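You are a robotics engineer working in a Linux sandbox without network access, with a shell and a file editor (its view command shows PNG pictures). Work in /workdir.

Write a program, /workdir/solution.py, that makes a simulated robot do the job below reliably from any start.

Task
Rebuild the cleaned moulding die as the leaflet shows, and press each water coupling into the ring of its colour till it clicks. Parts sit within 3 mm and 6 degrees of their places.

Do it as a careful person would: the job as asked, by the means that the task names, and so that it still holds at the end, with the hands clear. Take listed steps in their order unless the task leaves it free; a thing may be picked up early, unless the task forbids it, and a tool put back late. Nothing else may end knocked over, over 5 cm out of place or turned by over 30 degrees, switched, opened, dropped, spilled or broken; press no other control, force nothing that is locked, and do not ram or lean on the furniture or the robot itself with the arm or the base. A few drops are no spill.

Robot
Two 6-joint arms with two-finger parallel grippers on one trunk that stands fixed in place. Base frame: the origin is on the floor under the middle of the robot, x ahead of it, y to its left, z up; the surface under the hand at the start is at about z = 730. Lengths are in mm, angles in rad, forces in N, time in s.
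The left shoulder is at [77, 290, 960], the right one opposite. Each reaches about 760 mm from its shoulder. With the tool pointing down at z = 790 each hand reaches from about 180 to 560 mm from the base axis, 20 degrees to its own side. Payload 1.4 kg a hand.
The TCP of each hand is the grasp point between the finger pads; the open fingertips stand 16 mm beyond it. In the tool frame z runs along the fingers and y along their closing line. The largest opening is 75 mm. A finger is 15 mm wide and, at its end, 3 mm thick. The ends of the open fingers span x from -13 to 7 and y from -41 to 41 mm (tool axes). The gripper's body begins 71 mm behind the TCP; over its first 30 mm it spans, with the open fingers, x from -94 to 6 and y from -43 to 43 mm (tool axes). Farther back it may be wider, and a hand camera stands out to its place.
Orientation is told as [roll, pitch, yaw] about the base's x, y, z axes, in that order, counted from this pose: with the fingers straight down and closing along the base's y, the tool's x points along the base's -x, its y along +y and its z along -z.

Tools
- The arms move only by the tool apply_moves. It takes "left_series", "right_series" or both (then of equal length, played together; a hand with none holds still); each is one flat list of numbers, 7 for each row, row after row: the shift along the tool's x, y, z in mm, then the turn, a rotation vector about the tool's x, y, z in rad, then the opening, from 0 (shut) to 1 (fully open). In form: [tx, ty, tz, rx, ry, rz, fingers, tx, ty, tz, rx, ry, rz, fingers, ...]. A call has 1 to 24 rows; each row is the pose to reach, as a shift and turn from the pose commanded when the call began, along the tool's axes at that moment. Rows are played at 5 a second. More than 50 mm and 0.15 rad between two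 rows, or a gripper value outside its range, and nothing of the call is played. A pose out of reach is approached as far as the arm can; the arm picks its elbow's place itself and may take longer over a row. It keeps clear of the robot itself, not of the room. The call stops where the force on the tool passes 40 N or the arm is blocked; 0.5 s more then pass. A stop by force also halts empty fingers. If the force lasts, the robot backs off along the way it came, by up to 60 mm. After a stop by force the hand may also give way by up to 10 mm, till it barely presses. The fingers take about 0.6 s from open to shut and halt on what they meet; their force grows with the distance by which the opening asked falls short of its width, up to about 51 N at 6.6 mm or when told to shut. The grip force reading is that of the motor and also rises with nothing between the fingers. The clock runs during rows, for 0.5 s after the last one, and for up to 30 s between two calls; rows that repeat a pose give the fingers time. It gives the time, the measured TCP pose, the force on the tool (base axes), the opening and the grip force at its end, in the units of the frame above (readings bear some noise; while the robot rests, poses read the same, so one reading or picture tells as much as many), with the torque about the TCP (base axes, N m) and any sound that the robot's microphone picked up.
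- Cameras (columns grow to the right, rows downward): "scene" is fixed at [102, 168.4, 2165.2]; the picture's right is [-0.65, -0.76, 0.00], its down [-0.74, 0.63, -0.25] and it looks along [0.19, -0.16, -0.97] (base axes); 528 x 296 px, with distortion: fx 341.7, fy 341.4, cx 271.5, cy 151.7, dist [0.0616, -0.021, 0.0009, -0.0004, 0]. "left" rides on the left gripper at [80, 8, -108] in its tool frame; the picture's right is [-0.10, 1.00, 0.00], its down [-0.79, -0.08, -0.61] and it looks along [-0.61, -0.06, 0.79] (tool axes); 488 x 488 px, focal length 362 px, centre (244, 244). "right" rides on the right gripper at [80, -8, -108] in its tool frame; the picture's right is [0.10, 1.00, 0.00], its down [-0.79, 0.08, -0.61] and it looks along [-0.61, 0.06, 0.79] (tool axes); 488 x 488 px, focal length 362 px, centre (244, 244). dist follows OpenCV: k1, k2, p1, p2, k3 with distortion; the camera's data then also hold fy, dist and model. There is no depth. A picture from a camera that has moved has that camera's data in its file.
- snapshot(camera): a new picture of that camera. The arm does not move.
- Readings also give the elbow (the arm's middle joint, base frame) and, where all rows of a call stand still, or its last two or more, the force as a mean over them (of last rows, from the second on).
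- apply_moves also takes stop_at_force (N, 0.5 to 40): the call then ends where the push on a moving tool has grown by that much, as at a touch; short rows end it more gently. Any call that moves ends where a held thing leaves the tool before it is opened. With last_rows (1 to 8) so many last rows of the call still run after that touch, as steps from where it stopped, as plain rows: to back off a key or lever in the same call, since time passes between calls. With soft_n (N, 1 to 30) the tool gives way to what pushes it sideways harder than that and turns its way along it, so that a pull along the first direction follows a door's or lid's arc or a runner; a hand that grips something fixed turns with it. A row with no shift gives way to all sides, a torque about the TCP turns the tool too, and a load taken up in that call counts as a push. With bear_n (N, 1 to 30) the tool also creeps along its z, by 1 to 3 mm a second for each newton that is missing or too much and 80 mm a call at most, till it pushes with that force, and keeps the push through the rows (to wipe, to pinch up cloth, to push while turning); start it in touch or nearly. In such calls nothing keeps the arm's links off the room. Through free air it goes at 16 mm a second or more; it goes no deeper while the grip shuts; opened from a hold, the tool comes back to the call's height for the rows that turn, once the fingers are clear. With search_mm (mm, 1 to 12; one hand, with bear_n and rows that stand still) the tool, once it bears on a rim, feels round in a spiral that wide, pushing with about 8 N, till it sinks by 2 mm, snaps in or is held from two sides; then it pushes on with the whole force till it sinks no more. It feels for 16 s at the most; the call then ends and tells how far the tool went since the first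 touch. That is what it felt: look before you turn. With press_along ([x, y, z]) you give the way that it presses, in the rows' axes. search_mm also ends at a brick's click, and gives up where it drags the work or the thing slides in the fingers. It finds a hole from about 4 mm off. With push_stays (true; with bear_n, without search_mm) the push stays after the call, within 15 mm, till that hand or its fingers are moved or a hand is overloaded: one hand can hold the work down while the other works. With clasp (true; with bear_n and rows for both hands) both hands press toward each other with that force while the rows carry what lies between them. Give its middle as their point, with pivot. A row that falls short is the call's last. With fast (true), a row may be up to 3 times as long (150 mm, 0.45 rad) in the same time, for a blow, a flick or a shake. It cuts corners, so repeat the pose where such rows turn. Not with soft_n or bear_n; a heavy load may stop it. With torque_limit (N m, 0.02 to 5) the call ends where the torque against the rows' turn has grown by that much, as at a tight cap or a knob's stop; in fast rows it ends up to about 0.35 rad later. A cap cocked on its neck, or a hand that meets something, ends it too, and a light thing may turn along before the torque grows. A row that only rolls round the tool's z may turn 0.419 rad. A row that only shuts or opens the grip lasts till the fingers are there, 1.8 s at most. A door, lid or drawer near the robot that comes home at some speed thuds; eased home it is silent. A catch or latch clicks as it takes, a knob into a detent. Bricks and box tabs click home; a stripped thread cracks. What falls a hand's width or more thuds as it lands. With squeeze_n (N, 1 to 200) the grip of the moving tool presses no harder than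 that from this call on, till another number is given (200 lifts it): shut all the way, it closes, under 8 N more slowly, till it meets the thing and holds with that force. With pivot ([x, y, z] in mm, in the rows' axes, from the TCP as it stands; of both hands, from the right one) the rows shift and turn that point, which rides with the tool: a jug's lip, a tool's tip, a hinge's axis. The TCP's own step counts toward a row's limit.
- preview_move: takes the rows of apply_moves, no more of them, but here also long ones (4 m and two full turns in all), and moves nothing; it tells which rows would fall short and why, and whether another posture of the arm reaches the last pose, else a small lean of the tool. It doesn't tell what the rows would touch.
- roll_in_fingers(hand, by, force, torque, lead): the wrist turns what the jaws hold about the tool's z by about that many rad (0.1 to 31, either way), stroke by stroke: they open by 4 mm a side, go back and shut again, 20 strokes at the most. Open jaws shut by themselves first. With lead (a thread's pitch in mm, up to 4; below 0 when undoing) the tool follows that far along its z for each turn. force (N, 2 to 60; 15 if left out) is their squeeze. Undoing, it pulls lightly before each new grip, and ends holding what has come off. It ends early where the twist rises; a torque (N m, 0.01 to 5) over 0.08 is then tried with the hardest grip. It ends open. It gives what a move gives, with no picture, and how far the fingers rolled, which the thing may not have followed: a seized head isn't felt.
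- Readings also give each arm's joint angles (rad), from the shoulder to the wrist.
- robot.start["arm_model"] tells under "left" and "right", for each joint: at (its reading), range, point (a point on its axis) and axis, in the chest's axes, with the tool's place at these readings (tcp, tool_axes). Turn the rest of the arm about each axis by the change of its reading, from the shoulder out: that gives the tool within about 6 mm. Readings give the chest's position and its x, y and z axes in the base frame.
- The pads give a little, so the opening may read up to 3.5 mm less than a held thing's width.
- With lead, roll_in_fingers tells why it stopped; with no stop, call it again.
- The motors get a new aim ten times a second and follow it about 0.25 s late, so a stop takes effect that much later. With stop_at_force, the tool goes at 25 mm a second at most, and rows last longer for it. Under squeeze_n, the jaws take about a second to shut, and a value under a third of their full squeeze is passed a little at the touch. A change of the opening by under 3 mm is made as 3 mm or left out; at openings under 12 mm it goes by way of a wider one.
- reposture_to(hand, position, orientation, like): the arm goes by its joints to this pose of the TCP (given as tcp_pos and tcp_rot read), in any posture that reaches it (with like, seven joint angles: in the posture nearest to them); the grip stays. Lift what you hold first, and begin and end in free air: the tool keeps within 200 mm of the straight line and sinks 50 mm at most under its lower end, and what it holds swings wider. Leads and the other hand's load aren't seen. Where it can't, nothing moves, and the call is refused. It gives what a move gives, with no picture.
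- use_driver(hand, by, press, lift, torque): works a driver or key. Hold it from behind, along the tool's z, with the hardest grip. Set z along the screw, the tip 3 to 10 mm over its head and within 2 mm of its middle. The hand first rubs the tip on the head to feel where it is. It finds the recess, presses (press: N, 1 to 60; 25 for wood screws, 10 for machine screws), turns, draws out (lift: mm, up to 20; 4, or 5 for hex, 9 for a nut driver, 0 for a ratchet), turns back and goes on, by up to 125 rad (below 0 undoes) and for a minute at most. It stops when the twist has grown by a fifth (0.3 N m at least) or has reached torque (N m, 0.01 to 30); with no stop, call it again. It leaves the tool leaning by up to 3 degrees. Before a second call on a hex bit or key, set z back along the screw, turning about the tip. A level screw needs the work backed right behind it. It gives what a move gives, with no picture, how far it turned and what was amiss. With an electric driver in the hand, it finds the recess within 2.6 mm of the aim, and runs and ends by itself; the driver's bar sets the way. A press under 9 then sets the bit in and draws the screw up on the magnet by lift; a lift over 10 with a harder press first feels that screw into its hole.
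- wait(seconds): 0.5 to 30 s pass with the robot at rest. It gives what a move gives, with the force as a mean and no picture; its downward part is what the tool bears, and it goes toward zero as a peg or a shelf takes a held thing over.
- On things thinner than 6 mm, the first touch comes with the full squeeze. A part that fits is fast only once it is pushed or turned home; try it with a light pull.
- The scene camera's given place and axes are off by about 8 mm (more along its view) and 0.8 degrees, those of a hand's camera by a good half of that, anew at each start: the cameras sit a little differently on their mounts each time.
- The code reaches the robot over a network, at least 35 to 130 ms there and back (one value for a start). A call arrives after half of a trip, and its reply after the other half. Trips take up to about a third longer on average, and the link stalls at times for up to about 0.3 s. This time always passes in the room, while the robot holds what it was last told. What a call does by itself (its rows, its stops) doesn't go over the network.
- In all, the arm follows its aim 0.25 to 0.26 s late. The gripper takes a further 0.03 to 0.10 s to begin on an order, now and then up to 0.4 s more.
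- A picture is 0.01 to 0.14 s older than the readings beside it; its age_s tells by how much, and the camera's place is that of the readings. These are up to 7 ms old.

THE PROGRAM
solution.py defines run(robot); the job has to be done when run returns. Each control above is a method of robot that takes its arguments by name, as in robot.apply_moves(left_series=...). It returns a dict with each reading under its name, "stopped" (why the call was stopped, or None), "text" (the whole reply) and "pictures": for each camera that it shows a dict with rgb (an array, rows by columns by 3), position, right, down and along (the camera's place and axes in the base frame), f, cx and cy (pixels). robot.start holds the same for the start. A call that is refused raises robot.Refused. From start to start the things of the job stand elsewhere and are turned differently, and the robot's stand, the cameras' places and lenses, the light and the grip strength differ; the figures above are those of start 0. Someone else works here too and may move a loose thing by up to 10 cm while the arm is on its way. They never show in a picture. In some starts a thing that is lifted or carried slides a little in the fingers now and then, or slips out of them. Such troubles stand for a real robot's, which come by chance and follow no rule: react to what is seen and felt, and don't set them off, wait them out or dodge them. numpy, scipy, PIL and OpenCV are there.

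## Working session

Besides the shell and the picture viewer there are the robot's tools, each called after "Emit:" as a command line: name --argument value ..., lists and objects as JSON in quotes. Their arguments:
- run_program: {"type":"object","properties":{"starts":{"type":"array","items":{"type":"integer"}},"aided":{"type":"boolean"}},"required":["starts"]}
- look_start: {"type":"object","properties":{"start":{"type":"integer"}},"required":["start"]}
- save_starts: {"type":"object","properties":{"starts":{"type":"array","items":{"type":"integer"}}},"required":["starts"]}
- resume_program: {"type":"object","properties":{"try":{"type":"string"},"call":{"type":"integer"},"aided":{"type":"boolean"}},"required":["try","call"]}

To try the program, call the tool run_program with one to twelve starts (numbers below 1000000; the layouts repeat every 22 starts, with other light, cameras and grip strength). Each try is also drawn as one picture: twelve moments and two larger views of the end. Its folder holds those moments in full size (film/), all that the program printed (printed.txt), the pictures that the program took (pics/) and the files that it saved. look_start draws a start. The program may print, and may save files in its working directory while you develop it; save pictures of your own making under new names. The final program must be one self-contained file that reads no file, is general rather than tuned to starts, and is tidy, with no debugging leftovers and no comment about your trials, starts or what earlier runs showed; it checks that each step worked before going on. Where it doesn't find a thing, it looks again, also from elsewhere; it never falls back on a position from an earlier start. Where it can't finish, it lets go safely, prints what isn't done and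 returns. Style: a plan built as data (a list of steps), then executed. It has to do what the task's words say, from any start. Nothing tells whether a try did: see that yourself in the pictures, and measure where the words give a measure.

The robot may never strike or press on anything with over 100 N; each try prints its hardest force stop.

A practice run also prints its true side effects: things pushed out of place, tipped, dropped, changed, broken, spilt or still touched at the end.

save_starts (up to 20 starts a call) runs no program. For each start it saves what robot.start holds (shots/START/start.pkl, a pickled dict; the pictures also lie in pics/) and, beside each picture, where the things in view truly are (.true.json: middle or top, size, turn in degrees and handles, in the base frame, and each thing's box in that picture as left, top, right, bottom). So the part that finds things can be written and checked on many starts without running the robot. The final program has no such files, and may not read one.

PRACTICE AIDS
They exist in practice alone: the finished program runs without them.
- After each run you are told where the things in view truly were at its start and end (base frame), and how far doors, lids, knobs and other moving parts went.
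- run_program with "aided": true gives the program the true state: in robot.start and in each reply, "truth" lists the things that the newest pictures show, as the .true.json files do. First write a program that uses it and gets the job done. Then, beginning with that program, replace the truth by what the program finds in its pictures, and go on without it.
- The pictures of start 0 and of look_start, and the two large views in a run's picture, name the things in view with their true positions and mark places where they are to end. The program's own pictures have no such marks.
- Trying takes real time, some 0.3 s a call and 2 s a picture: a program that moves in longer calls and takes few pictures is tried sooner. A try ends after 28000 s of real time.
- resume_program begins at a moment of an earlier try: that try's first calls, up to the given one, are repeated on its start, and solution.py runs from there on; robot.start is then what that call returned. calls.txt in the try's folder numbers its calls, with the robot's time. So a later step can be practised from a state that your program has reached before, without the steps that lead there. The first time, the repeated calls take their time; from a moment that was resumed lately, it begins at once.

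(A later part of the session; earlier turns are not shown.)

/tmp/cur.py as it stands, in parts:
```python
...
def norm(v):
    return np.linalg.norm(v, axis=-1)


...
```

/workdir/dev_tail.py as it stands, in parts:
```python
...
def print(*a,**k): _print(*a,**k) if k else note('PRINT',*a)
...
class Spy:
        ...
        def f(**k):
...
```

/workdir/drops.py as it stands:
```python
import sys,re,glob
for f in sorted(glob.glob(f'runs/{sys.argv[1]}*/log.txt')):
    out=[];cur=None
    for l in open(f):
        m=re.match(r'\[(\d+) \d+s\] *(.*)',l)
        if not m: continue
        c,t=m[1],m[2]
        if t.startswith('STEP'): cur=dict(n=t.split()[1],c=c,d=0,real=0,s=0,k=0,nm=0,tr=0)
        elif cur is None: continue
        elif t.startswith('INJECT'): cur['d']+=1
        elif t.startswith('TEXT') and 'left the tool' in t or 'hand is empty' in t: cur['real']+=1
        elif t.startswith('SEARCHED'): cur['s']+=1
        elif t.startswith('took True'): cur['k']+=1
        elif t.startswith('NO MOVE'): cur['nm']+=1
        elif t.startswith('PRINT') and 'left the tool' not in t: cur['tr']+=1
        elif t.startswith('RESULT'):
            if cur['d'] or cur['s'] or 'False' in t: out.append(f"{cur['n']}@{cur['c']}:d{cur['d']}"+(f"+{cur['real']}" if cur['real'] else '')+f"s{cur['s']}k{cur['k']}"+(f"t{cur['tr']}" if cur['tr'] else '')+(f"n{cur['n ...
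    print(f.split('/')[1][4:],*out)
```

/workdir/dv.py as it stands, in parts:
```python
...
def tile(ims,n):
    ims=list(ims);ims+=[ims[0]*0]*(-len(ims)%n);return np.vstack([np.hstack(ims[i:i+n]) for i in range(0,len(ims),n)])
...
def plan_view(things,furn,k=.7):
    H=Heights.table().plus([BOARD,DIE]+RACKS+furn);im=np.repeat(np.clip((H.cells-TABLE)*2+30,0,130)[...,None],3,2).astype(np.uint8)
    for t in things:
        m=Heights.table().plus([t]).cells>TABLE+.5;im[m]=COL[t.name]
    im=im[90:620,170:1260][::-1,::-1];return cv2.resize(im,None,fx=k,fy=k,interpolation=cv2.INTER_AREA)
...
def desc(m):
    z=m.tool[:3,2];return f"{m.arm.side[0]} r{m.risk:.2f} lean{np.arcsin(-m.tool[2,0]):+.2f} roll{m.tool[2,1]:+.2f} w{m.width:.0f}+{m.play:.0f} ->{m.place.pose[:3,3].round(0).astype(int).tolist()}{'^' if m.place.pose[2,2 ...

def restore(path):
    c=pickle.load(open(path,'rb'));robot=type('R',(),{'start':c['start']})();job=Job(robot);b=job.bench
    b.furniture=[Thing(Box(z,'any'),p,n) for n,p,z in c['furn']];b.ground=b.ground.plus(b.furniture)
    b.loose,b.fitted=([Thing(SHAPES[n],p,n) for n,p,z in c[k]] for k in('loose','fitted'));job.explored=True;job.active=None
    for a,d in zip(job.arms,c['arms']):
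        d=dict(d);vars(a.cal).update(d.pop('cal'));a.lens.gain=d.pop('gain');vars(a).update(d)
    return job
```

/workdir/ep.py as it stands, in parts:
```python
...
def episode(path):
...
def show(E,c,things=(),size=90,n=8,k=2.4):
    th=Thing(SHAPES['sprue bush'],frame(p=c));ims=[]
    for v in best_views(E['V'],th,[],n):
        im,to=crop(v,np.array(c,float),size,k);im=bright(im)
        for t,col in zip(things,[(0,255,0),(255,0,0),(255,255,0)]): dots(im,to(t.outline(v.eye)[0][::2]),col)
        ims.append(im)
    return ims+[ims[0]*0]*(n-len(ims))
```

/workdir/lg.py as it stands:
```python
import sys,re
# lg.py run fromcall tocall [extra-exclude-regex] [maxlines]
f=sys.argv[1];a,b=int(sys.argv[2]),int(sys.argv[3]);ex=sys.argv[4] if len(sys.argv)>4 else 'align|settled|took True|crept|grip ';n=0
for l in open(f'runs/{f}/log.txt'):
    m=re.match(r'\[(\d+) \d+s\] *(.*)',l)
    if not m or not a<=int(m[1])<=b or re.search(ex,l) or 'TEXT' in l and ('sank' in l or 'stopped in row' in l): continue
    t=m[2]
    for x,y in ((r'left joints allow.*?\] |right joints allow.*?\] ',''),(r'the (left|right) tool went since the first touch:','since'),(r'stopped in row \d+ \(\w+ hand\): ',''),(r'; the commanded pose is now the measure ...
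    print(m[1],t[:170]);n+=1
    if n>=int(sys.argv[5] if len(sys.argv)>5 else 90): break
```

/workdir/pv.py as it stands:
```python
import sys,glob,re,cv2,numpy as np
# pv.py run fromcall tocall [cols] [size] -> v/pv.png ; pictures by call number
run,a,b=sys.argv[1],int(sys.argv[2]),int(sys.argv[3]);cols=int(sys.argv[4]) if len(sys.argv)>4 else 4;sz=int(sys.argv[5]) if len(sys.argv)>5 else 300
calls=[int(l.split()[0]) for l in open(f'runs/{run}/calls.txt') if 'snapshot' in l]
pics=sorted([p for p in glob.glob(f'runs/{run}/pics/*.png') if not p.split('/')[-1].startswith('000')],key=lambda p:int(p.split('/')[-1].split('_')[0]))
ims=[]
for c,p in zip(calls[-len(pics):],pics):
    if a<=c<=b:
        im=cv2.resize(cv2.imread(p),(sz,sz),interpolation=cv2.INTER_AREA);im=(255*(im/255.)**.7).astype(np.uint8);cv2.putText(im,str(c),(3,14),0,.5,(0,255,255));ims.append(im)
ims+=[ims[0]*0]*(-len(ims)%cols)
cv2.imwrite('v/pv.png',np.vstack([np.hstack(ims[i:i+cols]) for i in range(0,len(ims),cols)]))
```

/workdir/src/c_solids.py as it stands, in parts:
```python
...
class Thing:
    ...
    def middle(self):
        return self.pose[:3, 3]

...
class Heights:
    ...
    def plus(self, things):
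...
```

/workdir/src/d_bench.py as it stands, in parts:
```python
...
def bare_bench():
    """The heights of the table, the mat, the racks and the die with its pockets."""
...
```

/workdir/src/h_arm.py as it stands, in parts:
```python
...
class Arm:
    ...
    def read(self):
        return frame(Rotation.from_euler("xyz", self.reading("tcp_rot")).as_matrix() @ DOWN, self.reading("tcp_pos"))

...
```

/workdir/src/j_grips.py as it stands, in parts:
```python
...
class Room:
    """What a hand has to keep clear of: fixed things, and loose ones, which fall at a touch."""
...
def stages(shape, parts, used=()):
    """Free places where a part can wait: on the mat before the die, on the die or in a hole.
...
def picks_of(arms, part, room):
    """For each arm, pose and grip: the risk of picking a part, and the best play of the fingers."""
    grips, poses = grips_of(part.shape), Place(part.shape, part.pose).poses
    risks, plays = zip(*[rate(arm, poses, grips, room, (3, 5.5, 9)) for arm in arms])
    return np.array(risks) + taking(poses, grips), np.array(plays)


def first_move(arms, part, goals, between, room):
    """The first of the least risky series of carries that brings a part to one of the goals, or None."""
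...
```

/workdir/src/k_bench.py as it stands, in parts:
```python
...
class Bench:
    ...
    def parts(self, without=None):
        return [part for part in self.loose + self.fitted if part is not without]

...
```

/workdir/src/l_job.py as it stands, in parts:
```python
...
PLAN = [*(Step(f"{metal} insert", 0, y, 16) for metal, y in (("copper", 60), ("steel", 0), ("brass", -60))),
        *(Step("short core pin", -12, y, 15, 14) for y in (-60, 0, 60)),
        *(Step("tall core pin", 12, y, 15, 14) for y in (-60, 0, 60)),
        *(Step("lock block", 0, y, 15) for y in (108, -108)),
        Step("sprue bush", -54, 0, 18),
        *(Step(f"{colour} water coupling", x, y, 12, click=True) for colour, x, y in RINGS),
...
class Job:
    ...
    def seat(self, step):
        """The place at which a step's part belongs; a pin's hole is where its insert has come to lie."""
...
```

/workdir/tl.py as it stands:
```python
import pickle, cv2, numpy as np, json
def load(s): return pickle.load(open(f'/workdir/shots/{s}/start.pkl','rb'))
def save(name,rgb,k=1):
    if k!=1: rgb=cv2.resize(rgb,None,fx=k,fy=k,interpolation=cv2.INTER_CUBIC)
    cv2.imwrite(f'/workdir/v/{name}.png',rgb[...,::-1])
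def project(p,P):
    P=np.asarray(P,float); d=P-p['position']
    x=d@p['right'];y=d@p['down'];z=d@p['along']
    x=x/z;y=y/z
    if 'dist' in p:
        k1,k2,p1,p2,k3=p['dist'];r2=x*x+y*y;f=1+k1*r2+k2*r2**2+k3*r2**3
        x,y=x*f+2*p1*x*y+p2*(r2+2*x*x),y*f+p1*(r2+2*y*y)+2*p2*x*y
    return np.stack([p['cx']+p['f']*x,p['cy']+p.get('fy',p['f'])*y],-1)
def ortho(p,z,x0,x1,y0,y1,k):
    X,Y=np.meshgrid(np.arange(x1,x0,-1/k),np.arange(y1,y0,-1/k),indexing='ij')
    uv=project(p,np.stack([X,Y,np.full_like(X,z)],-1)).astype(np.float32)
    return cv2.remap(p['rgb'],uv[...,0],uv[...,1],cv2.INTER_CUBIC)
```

Emit:
run_program --starts '[38,39,40,41,44,46,47,48]' --aided true

```text
start 38: the program ran to its end; ended at 3093 s after 1978 calls; force stops 0; side effects: none; picture: runs/028_start38/film.png
truly, at the start (base frame, mm): copper insert middle [328.0, 330.0, 753.0], turned -90.0 degrees; short core pin middle [515.0, 309.0, 754.0], turned -24.0 degrees; tall core pin middle [517.0, 344.0, 761.0], turned 58.0 degrees; steel insert middle [381.0, 529.0, 753.0], turned -117.0 degrees; short core pin middle [514.0, 484.0, 754.0], turned -69.0 degrees; tall core pin middle [546.0, 209.0, 761.0], turned 12.0 degrees; brass insert middle [328.0, 410.0, 753.0], turned -90.0 degrees; tall core pin middle [276.0, 510.0, 761.0], turned 148.0 degrees; thick guide pillar middle [582.0, -52.0, 766.0], turned -79.0 degrees; guide pillar middle [529.0, -110.0, 774.0], turned -43.0 degrees; guide pillar middle [454.0, -163.0, 774.0], turned 174.0 degrees; guide pillar middle [526.0, -216.0, 774.0], turned 171.0 degrees; lock block middle [323.0, -170.0, 753.0], turned -90.0 degrees; lock block middle [323.0, -230.0, 753.0], turned -90.0 degrees; sprue bush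 middle [501.0, -47.0, 753.0], turned 131.0 degrees; blue water coupling middle [622.0, -171.0, 739.0], turned -4.0 degrees
truly, at the end (base frame, mm): copper insert middle [428.0, 181.0, 772.0], turned -90.0 degrees; short core pin middle [416.0, 61.0, 788.0], turned -23.0 degrees; steel insert middle [428.0, 120.0, 772.0], turned 90.0 degrees; short core pin middle [416.0, 120.0, 788.0], turned -69.0 degrees; tall core pin middle [440.0, 180.0, 795.0], turned 94.0 degrees; brass insert middle [428.0, 61.0, 772.0], turned 90.0 degrees; short core pin middle [416.0, 181.0, 788.0], turned 93.0 degrees; tall core pin middle [440.0, 60.0, 795.0], turned 156.0 degrees; thick guide pillar middle [371.0, 228.0, 789.0], turned -34.0 degrees; guide pillar middle [484.0, 12.0, 789.0], turned -28.0 degrees; guide pillar middle [484.0, 228.0, 789.0], turned 132.0 degrees; guide pillar middle [372.0, 12.0, 789.0], turned -10.0 degrees; lock block middle [428.0, 228.0, 774.0], turned 90.0 degrees; lock block middle [428.0, 12.0, 774.0], turned -90.0 degrees; sprue bush middle [374.0, 120.0, 770.0], turned 176.0 degrees; blue water coupling middle [486.0, 60.0, 780.0], turned -115.0 degrees
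++++++++++++++++++++ real 2767 cpu 425 MB 354

start 39: the program ran to its end; ended at 2701 s after 1728 calls; force stops 0; side effects: none; picture: runs/028_start39/film.png
truly, at the start (base frame, mm): copper insert middle [328.0, 130.0, 753.0], turned -90.0 degrees; short core pin middle [553.0, 164.0, 754.0], turned -90.0 degrees; tall core pin middle [515.0, 174.0, 761.0], turned 56.0 degrees; steel insert middle [512.0, 314.0, 753.0], turned -31.0 degrees; tall core pin middle [542.0, 86.0, 761.0], turned 149.0 degrees; brass insert middle [328.0, 210.0, 753.0], turned -90.0 degrees; short core pin middle [578.0, 32.0, 736.0], turned -91.0 degrees; tall core pin middle [287.0, 334.0, 761.0], turned 62.0 degrees; thick guide pillar middle [594.0, -284.0, 766.0], turned 156.0 degrees; guide pillar middle [542.0, -93.0, 774.0], turned -128.0 degrees; guide pillar middle [597.0, -148.0, 766.0], turned -60.0 degrees; guide pillar middle [622.0, -438.0, 740.0], turned 106.0 degrees; lock block middle [323.0, -370.0, 753.0], turned -90.0 degrees; lock block middle [457.0, -452.0, 753.0], turned 164.0 degrees; sprue bush middle [486.0, -388.0, 756.0], turned 87.0 degrees; blue water coupling middle [449.0, -238.0, 747.0], turned 25.0 degrees
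truly, at the end (base frame, mm): copper insert middle [428.0, -19.0, 772.0], turned -90.0 degrees; tall core pin middle [440.0, -79.0, 795.0], turned 18.0 degrees; steel insert middle [428.0, -79.0, 772.0], turned -90.0 degrees; tall core pin middle [439.0, -19.0, 795.0], turned 144.0 degrees; brass insert middle [428.0, -139.0, 772.0], turned -90.0 degrees; tall core pin middle [441.0, -139.0, 795.0], turned -58.0 degrees; thick guide pillar middle [594.0, -284.0, 766.0], turned 156.0 degrees; guide pillar middle [542.0, -93.0, 774.0], turned -128.0 degrees; guide pillar middle [597.0, -148.0, 766.0], turned -60.0 degrees; guide pillar middle [622.0, -438.0, 740.0], turned 106.0 degrees; lock block middle [428.0, 28.0, 774.0], turned -90.0 degrees; lock block middle [428.0, -188.0, 774.0], turned -90.0 degrees; sprue bush middle [374.0, -80.0, 770.0], turned 94.0 degrees; blue water coupling middle [486.0, -20.0, 780.0], turned 63.0 degrees; red water coupling middle [486.0, -60.0, 780.0], turned -163.0 degrees; blue water coupling middle [549.0, -346.0, 746.0], turned -20.0 degrees
++++++++++++++[14] real 2357 cpu 291 MB 538

start 40: the program ran to its end; ended at 1016 s after 627 calls; force stops 0; side effects: none; picture: runs/028_start40/film.png
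truly, at the start (base frame, mm): copper insert middle [570.0, 122.0, 751.0], turned -139.0 degrees; short core pin middle [527.0, 348.0, 754.0], turned -108.0 degrees; tall core pin middle [443.0, 134.0, 761.0], turned 175.0 degrees; steel insert middle [291.0, 372.0, 753.0], turned -78.0 degrees; short core pin middle [498.0, 384.0, 754.0], turned -108.0 degrees; tall core pin middle [476.0, 130.0, 761.0], turned -149.0 degrees; brass insert middle [328.0, 260.0, 753.0], turned -90.0 degrees; short core pin middle [465.0, 182.0, 755.0], turned -19.0 degrees; tall core pin middle [381.0, 362.0, 761.0], turned -74.0 degrees; thick guide pillar middle [521.0, -353.0, 774.0], turned -170.0 degrees; guide pillar middle [520.0, -207.0, 774.0], turned 123.0 degrees; guide pillar middle [428.0, -203.0, 774.0], turned 18.0 degrees; guide pillar middle [551.0, -459.0, 766.0], turned 100.0 degrees; lock block middle [323.0, -320.0, 753.0], turned -90.0 degrees; lock block middle [450.0, -446.0, 753.0], turned 3.0 degrees; sprue bush middle [539.0, -87.0, 753.0], turned -118.0 degrees
truly, at the end (base frame, mm): copper insert middle [428.0, 30.0, 772.0], turned -91.0 degrees; short core pin middle [527.0, 348.0, 754.0], turned -108.0 degrees; tall core pin middle [443.0, 134.0, 761.0], turned 175.0 degrees; steel insert middle [427.0, -32.0, 787.0], turned 172.0 degrees; short core pin middle [498.0, 384.0, 754.0], turned -108.0 degrees; tall core pin middle [476.0, 130.0, 761.0], turned -149.0 degrees; brass insert middle [328.0, 260.0, 753.0], turned -90.0 degrees; short core pin middle [465.0, 182.0, 755.0], turned -19.0 degrees; tall core pin middle [381.0, 362.0, 761.0], turned -74.0 degrees; thick guide pillar middle [521.0, -353.0, 774.0], turned -170.0 degrees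; guide pillar middle [520.0, -207.0, 774.0], turned 123.0 degrees; guide pillar middle [428.0, -203.0, 774.0], turned 18.0 degrees; guide pillar middle [551.0, -459.0, 766.0], turned 100.0 degrees; lock block middle [323.0, -320.0, 753.0], turned -90.0 degrees; lock block middle [450.0, -446.0, 753.0], turned 3.0 degrees; sprue bush middle [539.0, -87.0, 753.0], turned -118.0 degrees
+[1] real 900 cpu 197 MB 520

start 41: the program ran to its end; ended at 3456 s after 2111 calls; force stops 0; side effects: none; picture: runs/028_start41/film.png
truly, at the start (base frame, mm): copper insert middle [528.0, 370.0, 753.0], turned 5.0 degrees; short core pin middle [553.0, 209.0, 754.0], turned 133.0 degrees; steel insert middle [240.0, 526.0, 753.0], turned -46.0 degrees; short core pin middle [472.0, 306.0, 754.0], turned -88.0 degrees; tall core pin middle [557.0, 316.0, 761.0], turned 168.0 degrees; brass insert middle [328.0, 410.0, 753.0], turned -90.0 degrees; short core pin middle [420.0, 289.0, 754.0], turned 148.0 degrees; tall core pin middle [548.0, 249.0, 761.0], turned 174.0 degrees; thick guide pillar middle [609.0, -65.0, 766.0], turned -25.0 degrees; guide pillar middle [605.0, -9.0, 766.0], turned 108.0 degrees; guide pillar middle [491.0, -55.0, 774.0], turned -10.0 degrees; guide pillar middle [554.0, -215.0, 774.0], turned 120.0 degrees; lock block middle [568.0, -146.0, 750.0], turned -81.0 degrees; lock block middle [450.0, -298.0, 753.0], turned 127.0 degrees; sprue bush middle [436.0, -64.0, 753.0], turned 171.0 degrees; red water coupling middle [547.0, 106.0, 747.0], turned 7.0 degrees
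truly, at the end (base frame, mm): copper insert middle [428.0, 180.0, 772.0], turned -90.0 degrees; short core pin middle [416.0, 180.0, 788.0], turned 168.0 degrees; tall core pin middle [440.0, 60.0, 795.0], turned 34.0 degrees; steel insert middle [428.0, 120.0, 772.0], turned -90.0 degrees; short core pin middle [416.0, 121.0, 788.0], turned -88.0 degrees; tall core pin middle [440.0, 180.0, 795.0], turned 100.0 degrees; brass insert middle [428.0, 60.0, 772.0], turned 90.0 degrees; short core pin middle [416.0, 60.0, 788.0], turned 135.0 degrees; tall core pin middle [440.0, 120.0, 795.0], turned 107.0 degrees; thick guide pillar middle [372.0, 228.0, 789.0], turned 12.0 degrees; guide pillar middle [372.0, 12.0, 789.0], turned 129.0 degrees; guide pillar middle [484.0, 228.0, 789.0], turned 65.0 degrees; guide pillar middle [484.0, 12.0, 789.0], turned 143.0 degrees; lock block middle [428.0, 12.0, 774.0], turned -91.0 degrees; lock block middle [428.0, 228.0, 774.0], turned -90.0 degrees; sprue bush middle [374.0, 120.0, 770.0], turned -130.0 degrees
++++++++++++++++++++ real 3036 cpu 467 MB 575

start 44: the program ran to its end; ended at 3665 s after 2327 calls; force stops 0; side effects: none; picture: runs/028_start44/film.png
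truly, at the start (base frame, mm): copper insert middle [328.0, 180.0, 753.0], turned -90.0 degrees; short core pin middle [446.0, 126.0, 754.0], turned 155.0 degrees; tall core pin middle [486.0, 362.0, 761.0], turned 138.0 degrees; steel insert middle [387.0, 381.0, 753.0], turned 103.0 degrees; short core pin middle [229.0, 133.0, 746.0], turned 171.0 degrees; tall core pin middle [523.0, 176.0, 761.0], turned -25.0 degrees; brass insert middle [541.0, 267.0, 753.0], turned 38.0 degrees; short core pin middle [449.0, 372.0, 754.0], turned -79.0 degrees; tall core pin middle [522.0, 208.0, 761.0], turned 151.0 degrees; thick guide pillar middle [507.0, -189.0, 774.0], turned -173.0 degrees; guide pillar middle [546.0, -145.0, 774.0], turned -105.0 degrees; guide pillar middle [576.0, -227.0, 766.0], turned -102.0 degrees; guide pillar middle [550.0, -429.0, 774.0], turned 8.0 degrees; lock block middle [323.0, -320.0, 753.0], turned -90.0 degrees; lock block middle [323.0, -380.0, 753.0], turned -90.0 degrees; sprue bush middle [323.0, -245.0, 754.0], turned -90.0 degrees
truly, at the end (base frame, mm): copper insert middle [428.0, 30.0, 772.0], turned -90.0 degrees; short core pin middle [415.0, -30.0, 788.0], turned 146.0 degrees; tall core pin middle [439.0, -30.0, 795.0], turned 167.0 degrees; steel insert middle [427.0, -30.0, 772.0], turned 90.0 degrees; tall core pin middle [440.0, 30.0, 795.0], turned -11.0 degrees; brass insert middle [427.0, -90.0, 772.0], turned -90.0 degrees; short core pin middle [416.0, 30.0, 788.0], turned -138.0 degrees; thick guide pillar middle [372.0, 78.0, 789.0], turned -50.0 degrees; guide pillar middle [484.0, 78.0, 789.0], turned 61.0 degrees; lock block middle [427.0, 78.0, 774.0], turned 90.0 degrees; sprue bush middle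 [374.0, -30.0, 770.0], turned -68.0 degrees; red water coupling middle [486.0, -50.0, 780.0], turned -59.0 degrees; red water coupling middle [486.0, -10.0, 780.0], turned -125.0 degrees; blue water coupling middle [486.0, -90.0, 780.0], turned 101.0 degrees; lens case middle [391.0, -597.0, 745.0], turned -90.0 degrees
++++++++++++++++++++ real 3114 cpu 468 MB 575

start 46: the program ran to its end; ended at 2509 s after 1607 calls; force stops 0; side effects: none; picture: runs/028_start46/film.png
truly, at the start (base frame, mm): copper insert middle [278.0, 230.0, 753.0], turned -90.0 degrees; short core pin middle [307.0, 423.0, 754.0], turned -50.0 degrees; tall core pin middle [499.0, 309.0, 761.0], turned -154.0 degrees; steel insert middle [482.0, 415.0, 753.0], turned 45.0 degrees; short core pin middle [235.0, 408.0, 754.0], turned -12.0 degrees; tall core pin middle [397.0, 433.0, 761.0], turned -12.0 degrees; brass insert middle [493.0, 227.0, 753.0], turned -164.0 degrees; short core pin middle [391.0, 201.0, 754.0], turned 152.0 degrees; tall core pin middle [362.0, 468.0, 736.0], turned 0.0 degrees; thick guide pillar middle [407.0, -248.0, 774.0], turned 53.0 degrees; guide pillar middle [503.0, -285.0, 774.0], turned -70.0 degrees; guide pillar middle [475.0, -157.0, 774.0], turned 0.0 degrees; guide pillar middle [473.0, -384.0, 774.0], turned 162.0 degrees; lock block middle [273.0, -270.0, 753.0], turned -90.0 degrees; lock block middle [507.0, -346.0, 753.0], turned -90.0 degrees; sprue bush middle [273.0, -195.0, 754.0], turned -90.0 degrees
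truly, at the end (base frame, mm): copper insert middle [378.0, 80.0, 772.0], turned -90.0 degrees; short core pin middle [366.0, 80.0, 788.0], turned -91.0 degrees; tall core pin middle [390.0, 20.0, 795.0], turned 138.0 degrees; steel insert middle [378.0, 20.0, 772.0], turned -90.0 degrees; short core pin middle [366.0, -40.0, 788.0], turned -12.0 degrees; tall core pin middle [390.0, -40.0, 795.0], turned -88.0 degrees; brass insert middle [378.0, -40.0, 772.0], turned 90.0 degrees; short core pin middle [365.0, 19.0, 788.0], turned 145.0 degrees; tall core pin middle [390.0, 80.0, 795.0], turned -69.0 degrees; thick guide pillar middle [407.0, -248.0, 774.0], turned 53.0 degrees; guide pillar middle [503.0, -285.0, 774.0], turned -70.0 degrees; guide pillar middle [475.0, -157.0, 774.0], turned 0.0 degrees; guide pillar middle [473.0, -384.0, 774.0], turned 162.0 degrees; lock block middle [378.0, 128.0, 774.0], turned -90.0 degrees; lock block middle [539.0, -344.0, 746.0], turned -90.0 degrees; sprue bush middle [273.0, -195.0, 754.0], turned -90.0 degrees
++++++++++[10] real 1992 cpu 256 MB 563

start 47: the program ran to its end; ended at 2039 s after 1293 calls; force stops 0; side effects: none; picture: runs/028_start47/film.png
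truly, at the start (base frame, mm): copper insert middle [328.0, 130.0, 753.0], turned -90.0 degrees; short core pin middle [448.0, 289.0, 754.0], turned -55.0 degrees; tall core pin middle [424.0, 123.0, 761.0], turned 131.0 degrees; steel insert middle [328.0, 290.0, 753.0], turned -90.0 degrees; tall core pin middle [585.0, 215.0, 736.0], turned -96.0 degrees; brass insert middle [448.0, 336.0, 753.0], turned 8.0 degrees; short core pin middle [482.0, 105.0, 754.0], turned 148.0 degrees; thick guide pillar middle [537.0, -225.0, 774.0], turned 109.0 degrees; guide pillar middle [449.0, -347.0, 774.0], turned -62.0 degrees; guide pillar middle [605.0, -88.0, 740.0], turned -88.0 degrees; guide pillar middle [531.0, -443.0, 774.0], turned -128.0 degrees; lock block middle [441.0, -408.0, 753.0], turned 10.0 degrees; lock block middle [457.0, -509.0, 750.0], turned -148.0 degrees; sprue bush middle [465.0, -301.0, 756.0], turned 13.0 degrees; blue water coupling middle [573.0, -286.0, 738.0], turned 131.0 degrees; red water coupling middle [408.0, -290.0, 758.0], turned -90.0 degrees
truly, at the end (base frame, mm): copper insert middle [428.0, -20.0, 772.0], turned -90.0 degrees; steel insert middle [428.0, -80.0, 772.0], turned -90.0 degrees; brass insert middle [428.0, -140.0, 772.0], turned -90.0 degrees; tall core pin middle [634.0, -138.0, 736.0], turned -4.0 degrees; thick guide pillar middle [537.0, -225.0, 774.0], turned 109.0 degrees; guide pillar middle [449.0, -347.0, 774.0], turned -62.0 degrees; guide pillar middle [605.0, -88.0, 740.0], turned -88.0 degrees; guide pillar middle [531.0, -443.0, 774.0], turned -128.0 degrees; lock block middle [441.0, -408.0, 753.0], turned 10.0 degrees; lock block middle [457.0, -509.0, 750.0], turned -147.0 degrees; sprue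 bush middle [446.0, -301.0, 752.0], turned 90.0 degrees; blue water coupling middle [573.0, -286.0, 738.0], turned 131.0 degrees; red water coupling middle [557.0, -510.0, 738.0], turned -167.0 degrees; blue water coupling middle [465.0, -253.0, 747.0], turned 89.0 degrees; lens case middle [391.0, -647.0, 745.0], turned -90.0 degrees; die plate middle [428.0, -80.0, 755.0], turned -90.0 degrees
++++++++[8] real 1747 cpu 262 MB 606

start 48: the program ran to its end; ended at 3265 s after 2185 calls; force stops 0; side effects: none; picture: runs/028_start48/film.png
truly, at the start (base frame, mm): copper insert middle [378.0, 280.0, 753.0], turned -90.0 degrees; short core pin middle [558.0, 248.0, 754.0], turned -77.0 degrees; tall core pin middle [585.0, 388.0, 761.0], turned 51.0 degrees; steel insert middle [617.0, 327.0, 751.0], turned 68.0 degrees; short core pin middle [631.0, 446.0, 736.0], turned -90.0 degrees; tall core pin middle [427.0, 488.0, 761.0], turned 152.0 degrees; brass insert middle [525.0, 496.0, 752.0], turned 8.0 degrees; tall core pin middle [280.0, 209.0, 753.0], turned -10.0 degrees; thick guide pillar middle [505.0, -233.0, 774.0], turned -23.0 degrees; guide pillar middle [665.0, -164.0, 766.0], turned -10.0 degrees; guide pillar middle [482.0, -96.0, 774.0], turned 66.0 degrees; guide pillar middle [546.0, -336.0, 774.0], turned -141.0 degrees; lock block middle [373.0, -220.0, 753.0], turned -90.0 degrees; lock block middle [373.0, -280.0, 753.0], turned -90.0 degrees; sprue bush middle [589.0, -92.0, 753.0], turned -86.0 degrees; blue water coupling middle [549.0, -164.0, 757.0], turned 175.0 degrees
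truly, at the end (base frame, mm): copper insert middle [478.0, 130.0, 772.0], turned -90.0 degrees; tall core pin middle [490.0, 130.0, 795.0], turned 35.0 degrees; steel insert middle [478.0, 70.0, 772.0], turned -90.0 degrees; short core pin middle [466.0, 130.0, 788.0], turned 118.0 degrees; brass insert middle [478.0, 10.0, 772.0], turned -90.0 degrees; thick guide pillar middle [422.0, 178.0, 789.0], turned -49.0 degrees; guide pillar middle [534.0, -38.0, 789.0], turned -14.0 degrees; guide pillar middle [534.0, 178.0, 789.0], turned -43.0 degrees; guide pillar middle [422.0, -38.0, 789.0], turned -32.0 degrees; lock block middle [478.0, -38.0, 774.0], turned -90.0 degrees; lock block middle [478.0, 178.0, 774.0], turned 90.0 degrees; sprue bush middle [424.0, 70.0, 770.0], turned -86.0 degrees; blue water coupling middle [536.0, 130.0, 780.0], turned -128.0 degrees; red water coupling middle [536.0, 50.0, 780.0], turned -165.0 degrees; red water coupling middle [536.0, 90.0, 780.0], turned 110.0 degrees; blue water coupling middle [536.0, 10.0, 780.0], turned -18.0 degrees
++++++++++++++++++++ real 2859 cpu 435 MB 579
```

```bash
cd /workdir; python3 drops.py 028; X='align|settled|took True|crept|grip |TEXT'; python3 lg.py 028_start40 200 700 "$X|fit hand" 34; echo; python3 lg.py 028_start46 1000 1700 "$X|fit hand" 200 | sed -n '/STEP 10/,$p' | head -40
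```

```text
start38 0@146:d1s1k1 4@338:d1s1k2 9@604:d0s1k1 12@786:d1s2k4 15@1303:d2s2k6 17@1701:d1s1k2
start39 1@236:d0+1s1k2 8@661:d1s1k1 10@779:d1s1k2 14@1203:d1s6k1t2n3FAIL
start40 1@208:d1s4k1n3FAIL
start41 0@150:d0s1k1 5@399:d1s1k1 6@464:d2+1s3k3 8@675:d1s1k1 9@731:d0s1k2 15@1277:d2s2k4 17@1550:d0s1k1 19@1664:d4s4k9t2
start44 0@156:d1s1k1 9@555:d0s3k3t1 10@875:d1s1k3 12@1070:d1s1k4 14@1378:d0+1s2k5 15@1678:d1s1k4 18@1999:d2s3k5
start46 2@233:d0+1s1k2 3@332:d0+2s1k2 4@430:d1s1k2 8@643:d2+4s6k9 9@1141:d1s1k2 10@1252:d1s4k1n3FAIL
start47 0@152:d1s1k2 4@471:d1s1k1 6@572:d2s3k5 8@1048:d0s2k0n3FAIL
start48 1@189:d1s1k3 2@324:d2s2k3 5@567:d2+1s4k6 6@900:d1s1k1 9@1035:d1s1k2 11@1183:d1s1k2 15@1669:d1s1k3 17@1887:d2s2k2
204 enter [-0.6 -0.2] depth 16.1 F [-0.8 0.5 -4.5]
208 fit see 0.88 d [0.3 0.3 -0.7] at [0.3 60.3 -1.7] ERR [0.3 0.3 -0.7] tilt 0/0
208 RESULT True
208 STEP 1 steel insert 0 0 real 304
208 TAKE steel insert [-137 401.9 -20] up1.00 left risk 0.82 lean +0.26 roll +0.00 w44+9 held [5 0 21] -> [0 0 -1] 1
213 fit see 0.85 d [-0.3 1.2 -0.1] at [-137.2 403.1 -20.1] ERR [1.1 0 -0.1] tilt 0/0
232 INJECT
232 PRINT left arm: the held thing left the tool
378 LOST [('steel insert', [-1, -2, 14], 90)]
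378 SEARCHED ALL missing ['steel insert']
378 SEARCHED steel insert [9.2 -7.8 15.4] new [] missing ['steel insert']
379 LOST [('steel insert', [-1, -2, 14], 90)]
379 NO MOVE []
501 LOST [('steel insert', [-1, -2, 14], 90)]
501 SEARCHED ALL missing ['steel insert']
501 NO MOVE []
624 LOST [('steel insert', [-1, -2, 14], 90)]
624 SEARCHED ALL missing ['steel insert']
624 NO MOVE []
624 RESULT

1252 STEP 10 lock block 0 -108 real 1581
1252 TAKE lock block [128.7 -366.1 -20.1] up1.00 right risk 0.82 lean +0.00 roll -0.00 w18+9 held [1 0 21] -> [0 -108 -0.1] 1
1260 fit see 0.79 d [0.5 -0.4 -0.2] at [129.2 -366.5 -20.2] ERR [0.2 -0.5 -0.2] tilt 0/0
1297 SEARCHED lock block [129.2 -366.5 -20.2] new [('lock block', [129.1, -366.4, -20.1], 1, 0.79)] missing []
1297 took
1297 TAKE lock block [129.1 -366.4 -20.1] up1.00 right risk 0.82 lean -0.00 roll +0.00 w18+9 held [1 0 21] -> [0 -108 -0.1] 1
1301 fit see 0.85 d [-0.1 0.3 -0.2] at [129 -366.1 -20.3] ERR [0 -0.1 -0.3] tilt 0/0
1320 INJECT
1320 PRINT right arm: the held thing left the tool
1363 SEARCHED lock block [127.6 -345.3 -20] new [('lock block', [162.1, -363.9, -27.1], -0.01, 0.73)] missing []
1363 NO MOVE [([162.1, -363.9, -27.1], [-1, 0.02, -0.01])]
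1482 SEARCHED ALL missing []
1482 NO MOVE [([162.1, -363.9, -27.1], [-1, 0.02, -0.01])]
1604 SEARCHED ALL missing []
1604 NO MOVE [([162.1, -363.9, -27.1], [-1, 0.02, -0.01])]
1604 RESULT
```

```bash
cd /workdir; X='align|settled|took True|crept|grip |TEXT'; python3 lg.py 028_start39 1203 1800 "$X|fit hand" 30; echo; python3 lg.py 028_start47 572 1300 "$X|fit |enter|brought" 30; ls runs/028_start{39,40,46,47}/{ep,nomove}* | tr '\n' ' ' | sed 's#runs/028_start##g'
```

```text
1203 fit see 0.72 d [0.1 -0.1 -0.4] at [58.1 19.9 6.6] 
1203 RESULT True
1203 STEP 14 redC 58 -20 real 1643
1203 TAKE redC [42.5 -444.9 -34.5] up0.02 right risk 3.27 lean -0.26 roll -0.02 w38+9 held [0.5 0 11.5] -> [-125 150 -26.6] 0
1207 fit see 0.46 d [-0.3 0.3 -0.2] at [42.2 -444.6 -34.6] ERR [-464.8 10.3 -41.6] tilt 89/0
1213 PRINT something is in the way at the redC
1250 SEARCHED redC [42.4 -445.4 -34.6] new [('redC', [42.1, -445.3, -34.5], -0.01, 0.73)] missing []
1250 TAKE redC [42.1 -445.3 -34.5] up-0.01 right risk 3.35 lean +0.52 roll -0.01 w38+9 held [0.5 0 13.2] -> [-125 -150 -26.6] 0
1255 fit see 0.69 d [-0.5 -0.9 0.2] at [41.5 -446.3 -34.3] ERR [466.5 -6.5 -41.3] tilt 91/0
1262 PRINT something is in the way at the redC
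1299 SEARCHED redC [41.5 -446.3 -34.3] new [('redC', [41.7, -445, -34.5], -0.01, 0.78)] missing []
1299 TAKE redC [41.7 -445 -34.5] up-0.01 right risk 3.44 lean +0.00 roll +0.01 w38+9 held [0.5 0 13.2] -> [-125 90 -26.6] 0
1304 fit see 0.49 d [0.3 0.2 0] at [42 -444.8 -34.4] ERR [-465 4 -41.4] tilt 91/0
1323 INJECT
1323 PRINT right arm: the held thing left the tool
1481 LOST []
1481 SEARCHED ALL missing ['redC']
1481 SEARCHED redC [-92.5 35.6 -26.3] new [] missing ['redC']
1482 LOST []
1482 NO MOVE []
1603 LOST []
1603 SEARCHED ALL missing ['redC']
1603 NO MOVE []
1725 LOST []
1725 SEARCHED ALL missing ['redC']
1725 NO MOVE []
1725 RESULT

572 RESULT True
572 STEP 6 tallP 12 -60 real 844
572 TAKE tallP [-3.7 202.8 -11.5] up1.00 right risk 1.16 lean +0.40 roll -0.00 w12+9 held [0.7 0 13.7] -> [11.9 -59.7 22.5] 1
602 INJECT
602 PRINT right arm: the held thing left the tool
635 SEARCHED tallP [10.7 -59 37.5] new [('tallP', [37.2, -66.1, 12.4], -0.35, 0.81)] missing []
635 TAKE tallP [37.2 -66.1 12.4] up-0.35 right risk 4.25 lean -0.10 roll +0.12 w12+9 held [7.7 0 11.3] -> [-125 -90 -29] 0
673 TAKE tallP [138.2 374.6 -19.4] up1.00 left risk 1.47 lean +0.50 roll +0.05 w12+9 held [6 0 14] -> [11.9 -59.7 22.5] 1
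700 INJECT
700 PRINT left arm: the held thing left the tool
841 SEARCHED ALL missing []
841 SEARCHED tallP [13.5 -63.8 37.6] new [('redC', [-19.5, -209.3, -14.5], -1, 0.51), ('sprue bush', [18.3, -220.8, -20.5], -0.04, 0.81), ('tallP', [206.5, -57.7, -36.5], 0.0
841 TAKE tallP [-126.2 -88.9 -29.1] up-0.00 right risk 2.99 lean -0.53 roll +0.00 w12+9 held [10 0 18.7] -> [-150 90 -11.5] 1
888 TAKE tallP [-151.5 89.5 -11.5] up1.00 right risk 0.69 lean -0.00 roll -0.01 w12+9 held [0.5 0 11.5] -> [11.9 -59.7 22.5] 1
925 RESULT True
925 STEP 7 tallP 12 0 real 1335
925 TAKE tallP [157.5 295.2 -36.4] up-0.03 left risk 4.51 lean +0.23 roll +0.00 w12+9 held [-2.4 0 14] -> [-165 -30 -29] 0
968 TAKE tallP [-163.2 -35 -29] up-0.00 right risk 3.01 lean -0.53 roll +0.00 w12+9 held [10 0 18.7] -> [-150 90 -11.5] 1
1011 TAKE tallP [-147.7 93.6 -11.5] up1.00 right risk 0.70 lean -0.00 roll -0.01 w12+9 held [0.5 0 11.5] -> [12.1 -0.1 22.5] 1
1048 RESULT True
1048 STEP 8 tallP 12 60 real 1516
1048 NO MOVE [([206.5, -57.7, -36.5], [-0.11, -0.99, 0.07])]
1170 SEARCHED ALL missing []
1170 NO MOVE [([206.5, -57.7, -36.5], [-0.11, -0.99, 0.07])]
1290 SEARCHED ALL missing []
1290 NO MOVE [([206.5, -57.7, -36.5], [-0.11, -0.99, 0.07])]
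1290 RESULT
39/ep1250.pkl 39/ep1299.pkl 39/ep1359.pkl 39/ep1480.pkl 39/ep152.pkl 39/ep1602.pkl 39/ep1724.pkl 39/ep291.pkl 39/ep723.pkl 39/ep843.pkl 39/nomove1482.pkl 39/nomove1603.pkl 39/nomove1725.pkl 40/ep159.pkl 40/ep258.pkl 40/ep377.pkl 40/ep500.pkl 40/ep623.pkl 40/nomove379.pkl 40/nomove501.pkl 40/nomove624.pkl 46/ep1141.pkl 46/ep1211.pkl 46/ep1297.pkl 46/ep1363.pkl 46/ep151.pkl 46/ep292.pkl 46/ep392.pkl 46/ep490.pkl 46/ep708.pkl 46/ep769.pkl 46/ep871.pkl 46/ep934.pkl 46/ep994.pkl 46/nomove1363.pkl 46/nomove1482.pkl 46/nomove1604.pkl 47/ep152.pkl 47/ep218.pkl 47/ep534.pkl 47/ep635.pkl 47/ep726.pkl 47/ep841.pkl 47/nomove1048.pkl 47/nomove1170.pkl 47/nomove1290.pkl 
```

```bash
cd /workdir; cat > t34.py <<'E'
exec(open('ep.py').read())
ims=[]
for p,c,sz in [('40/ep258',[-1,-2,14],100),('46/ep1363',[162,-364,-27],160),('47/ep841',[206,-58,-36],160)]:
    E=episode(f'runs/028_start{p}.pkl');ims+=show(E,c,[f for f in E['found'] if norm(f.middle-c)<9],size=sz,n=6,k=240/sz);print(p,len(E['V']),[(f.name,f.middle.round(),np.degrees(np.arctan2(f.pose[1,0],f.pose[0,0])).round()) for f in E['F']])
save('t',tile([cv2.resize(i,(240,240)) for i in ims],6))
E
ulimit -v 2500000; export OMP_NUM_THREADS=1; python3 t34.py; python3 pv.py 028_start39 1323 1360 5 288; grep -n "heard" runs/028_start39/log.txt | tail -2; cat src/e_hand.py
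```

```text
40/ep258 6 [('leaflet', array([323.,  39.,  90.]), np.float64(-14.0)), ('case', array([ -37., -567.,  -28.]), np.float64(-90.0))]
46/ep1363 9 [('leaflet', array([244.,  42.,  90.]), np.float64(-1.0)), ('case', array([ -43., -571.,  -29.]), np.float64(-91.0))]
47/ep841 30 [('leaflet', array([294.,  -2.,  90.]), np.float64(-4.0)), ('case', array([ -38., -570.,  -29.]), np.float64(-91.0))]
481:[1198 1834s] TEXT apply_moves None | right joints allow a turn about the tool's z of: [4.014, 0.0] heard: snap
550:[1324 2047s] TEXT apply_moves None | right joints allow a turn about the tool's z of: [1.222, -2.967] heard: thud, thud


# ------------------------------------------------------------------ the hand
# In tool axes; y is counted outwards from the pad.

FINGER_EDGE = np.array([[6.7, 24.1, -54.3], [6.7, 6.9, -13.4], [6.7, 3.7, 4.7], [6.7, 2.0, 13.6], [5.5, -0.2, 14.1],
                        [-4.6, -0.25, 14.0], [-17.8, -0.05, 0.4], [-31.0, 0.2, -19.1], [-42.0, 0.0, -44.3]])
FINGER_TIP, FINGER_FRONT = 15.5, 7.0


def finger_back(z):
    """How far the blade of a finger spreads away from the camera."""
    return np.interp(z, [-44, -39, -28, 0, FINGER_TIP], [-95, -70, -50, -19, -4.5])


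def finger_points():
    points = []
    for z in (FINGER_TIP, 10, 3, -6, -17, -28, -39, -44, -55):
        thickness = np.interp(z, [-54, -13, 0, FINGER_TIP], [25, 7.5, 5.2, 3])
        for x in steps(finger_back(z), FINGER_FRONT, np.interp(z, [-44, 3], [15, 6])):
            points += [[x, y, z] for y in (0, thickness)]
    return np.array(points)


FINGER = finger_points()
PALM = np.column_stack(combinations(steps(-104, 14, 15), steps(-55, 55, 14), [-58]))
WRIST = np.column_stack(combinations([-110, -44, 22], [-65, 0, 65], [-110, -180, -250]))


def both_fingers(points, gap):
    return [(points + [0, gap / 2, 0]) * [1, side, 1] for side in (-1, 1)]


def body_points(mount):
    """Points on the outside of the gripper's body and its camera."""
    camera = apply(mount, np.column_stack(combinations([-16, 0, 16], [-16, 0, 16], [4, -28])))
    stalk = np.column_stack(combinations(steps(10, 80, 12), [-12, 12], [-118]))
    return np.vstack([PALM, WRIST, camera, stalk])


def hand_points(gap, mount):
    return np.vstack(both_fingers(FINGER, gap) + [body_points(mount)])


def swept_points(gap, mount):
    """The hand's points, and points on the way that its fingertips take as they shut."""
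    return np.vstack([hand_points(gap, mount), [[1, y, FINGER_TIP] for y in steps(-gap / 2, gap / 2, 12)]])


def finger_outline():
    edge = joined([line(a, b, 1.5) for a, b in zip(FINGER_EDGE, FINGER_EDGE[1:])])
    points, tangents = (column[edge[0][:, 2] > -36] for column in edge)
    return np.vstack(both_fingers(points, OPENING)), np.vstack(both_fingers(tangents, 0))


def hand_cover(gap, front_only):
    """Patches, in tool axes, that together cover what the hand hides from its camera.

    Only the fingers' fronts can hide a part that is between them.
    """
    front = [[FINGER_FRONT, 0, z] for z in (14.3, -54)]
    tip, root = np.vstack([FINGER_EDGE[1:5], front]), np.vstack([FINGER_EDGE[:2], front[1], [7, 0, -13.4]])
    base = [[7, 26, -54], [7, 26, -75], [7, 0, -75], [7, 0, -54], [-20, 0, -75]]
    patches = [tip, root] + ([] if front_only else [np.vstack([FINGER_EDGE[4:], [[-42, 0, -70]], front]), base])
    rail = np.column_stack(combinations([-20, 14], [-70, 70], [-64, -85]))
    return [side for patch in patches for side in both_fingers(np.array(patch), gap)] + [rail]
```

View /workdir/v/t.png

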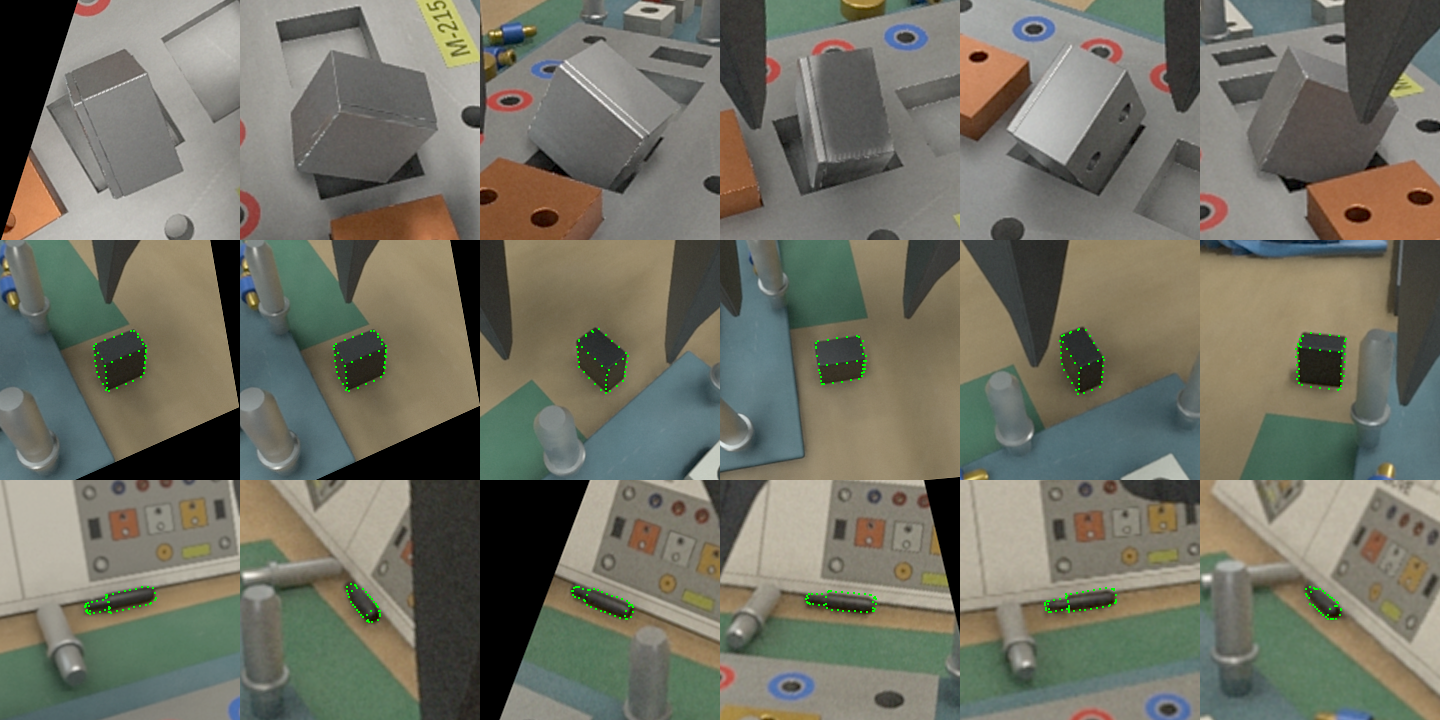

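```bash
cd /workdir; cat > t35.py <<'E'
exec(open('dv.py').read())
ims=[]
for p,name,st in (('46/nomove1363','lock block',10),('47/nomove1048','tall core pin',8)):
    job=restore(f'runs/028_start{p}.pkl');b=job.bench;part=[x for x in b.loose if x.name==name][0]
    print(part.pose[:3].round(2).tolist(),[(x.name[:7],x.middle.round().tolist()) for x in b.loose if norm(x.middle-part.middle)<150])
    near=[x for x in b.loose if norm(x.middle-part.middle)<150]
    for lab,room in (('all',b.room(part)),('no near',b.room(*near)),('no furn',Room(bare_bench().plus(b.fitted),[]))):
        r,_=picks_of(job.arms,part,room);print(lab,r.min((1,2)),np.isfinite(r).sum((1,2)))
    m=first_move(job.arms,part,[job.seat(PLAN[st])],stages(part.shape,b.parts(part)),b.room(part));print(m and desc(m))
    ims.append(plan_view(b.parts(),b.furniture))
save('t',np.vstack(ims))
E
ulimit -v 2500000; export OMP_NUM_THREADS=1; python3 t35.py
```

```text
[[-0.01, 0.02, -1.0, 162.07], [-0.0, 1.0, 0.02, -363.92], [1.0, 0.0, -0.01, -27.1]] [('guide p', [125.0, -305.0, 1.0]), ('guide p', [95.0, -404.0, 1.0]), ('red wat', [24.0, -413.0, -26.0]), ('blue wa', [116.0, -263.0, -26.0]), ('lock bl', [162.0, -364.0, -27.0])]
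all [  inf 0.346] [  0 440]
no near [  inf 0.276] [  0 787]
no furn [  inf 0.276] [  0 821]
None
[[0.01, -0.99, -0.11, 206.54], [0.07, 0.11, -0.99, -57.68], [1.0, 0.0, 0.07, -36.53]] [('guide p', [176.0, -8.0, -33.0]), ('thick g', [109.0, -145.0, 1.0]), ('tall co', [207.0, -58.0, -37.0])]
all [inf inf] [0 0]
no near [inf inf] [0 0]
no furn [  inf 1.323] [ 0 22]
None
```

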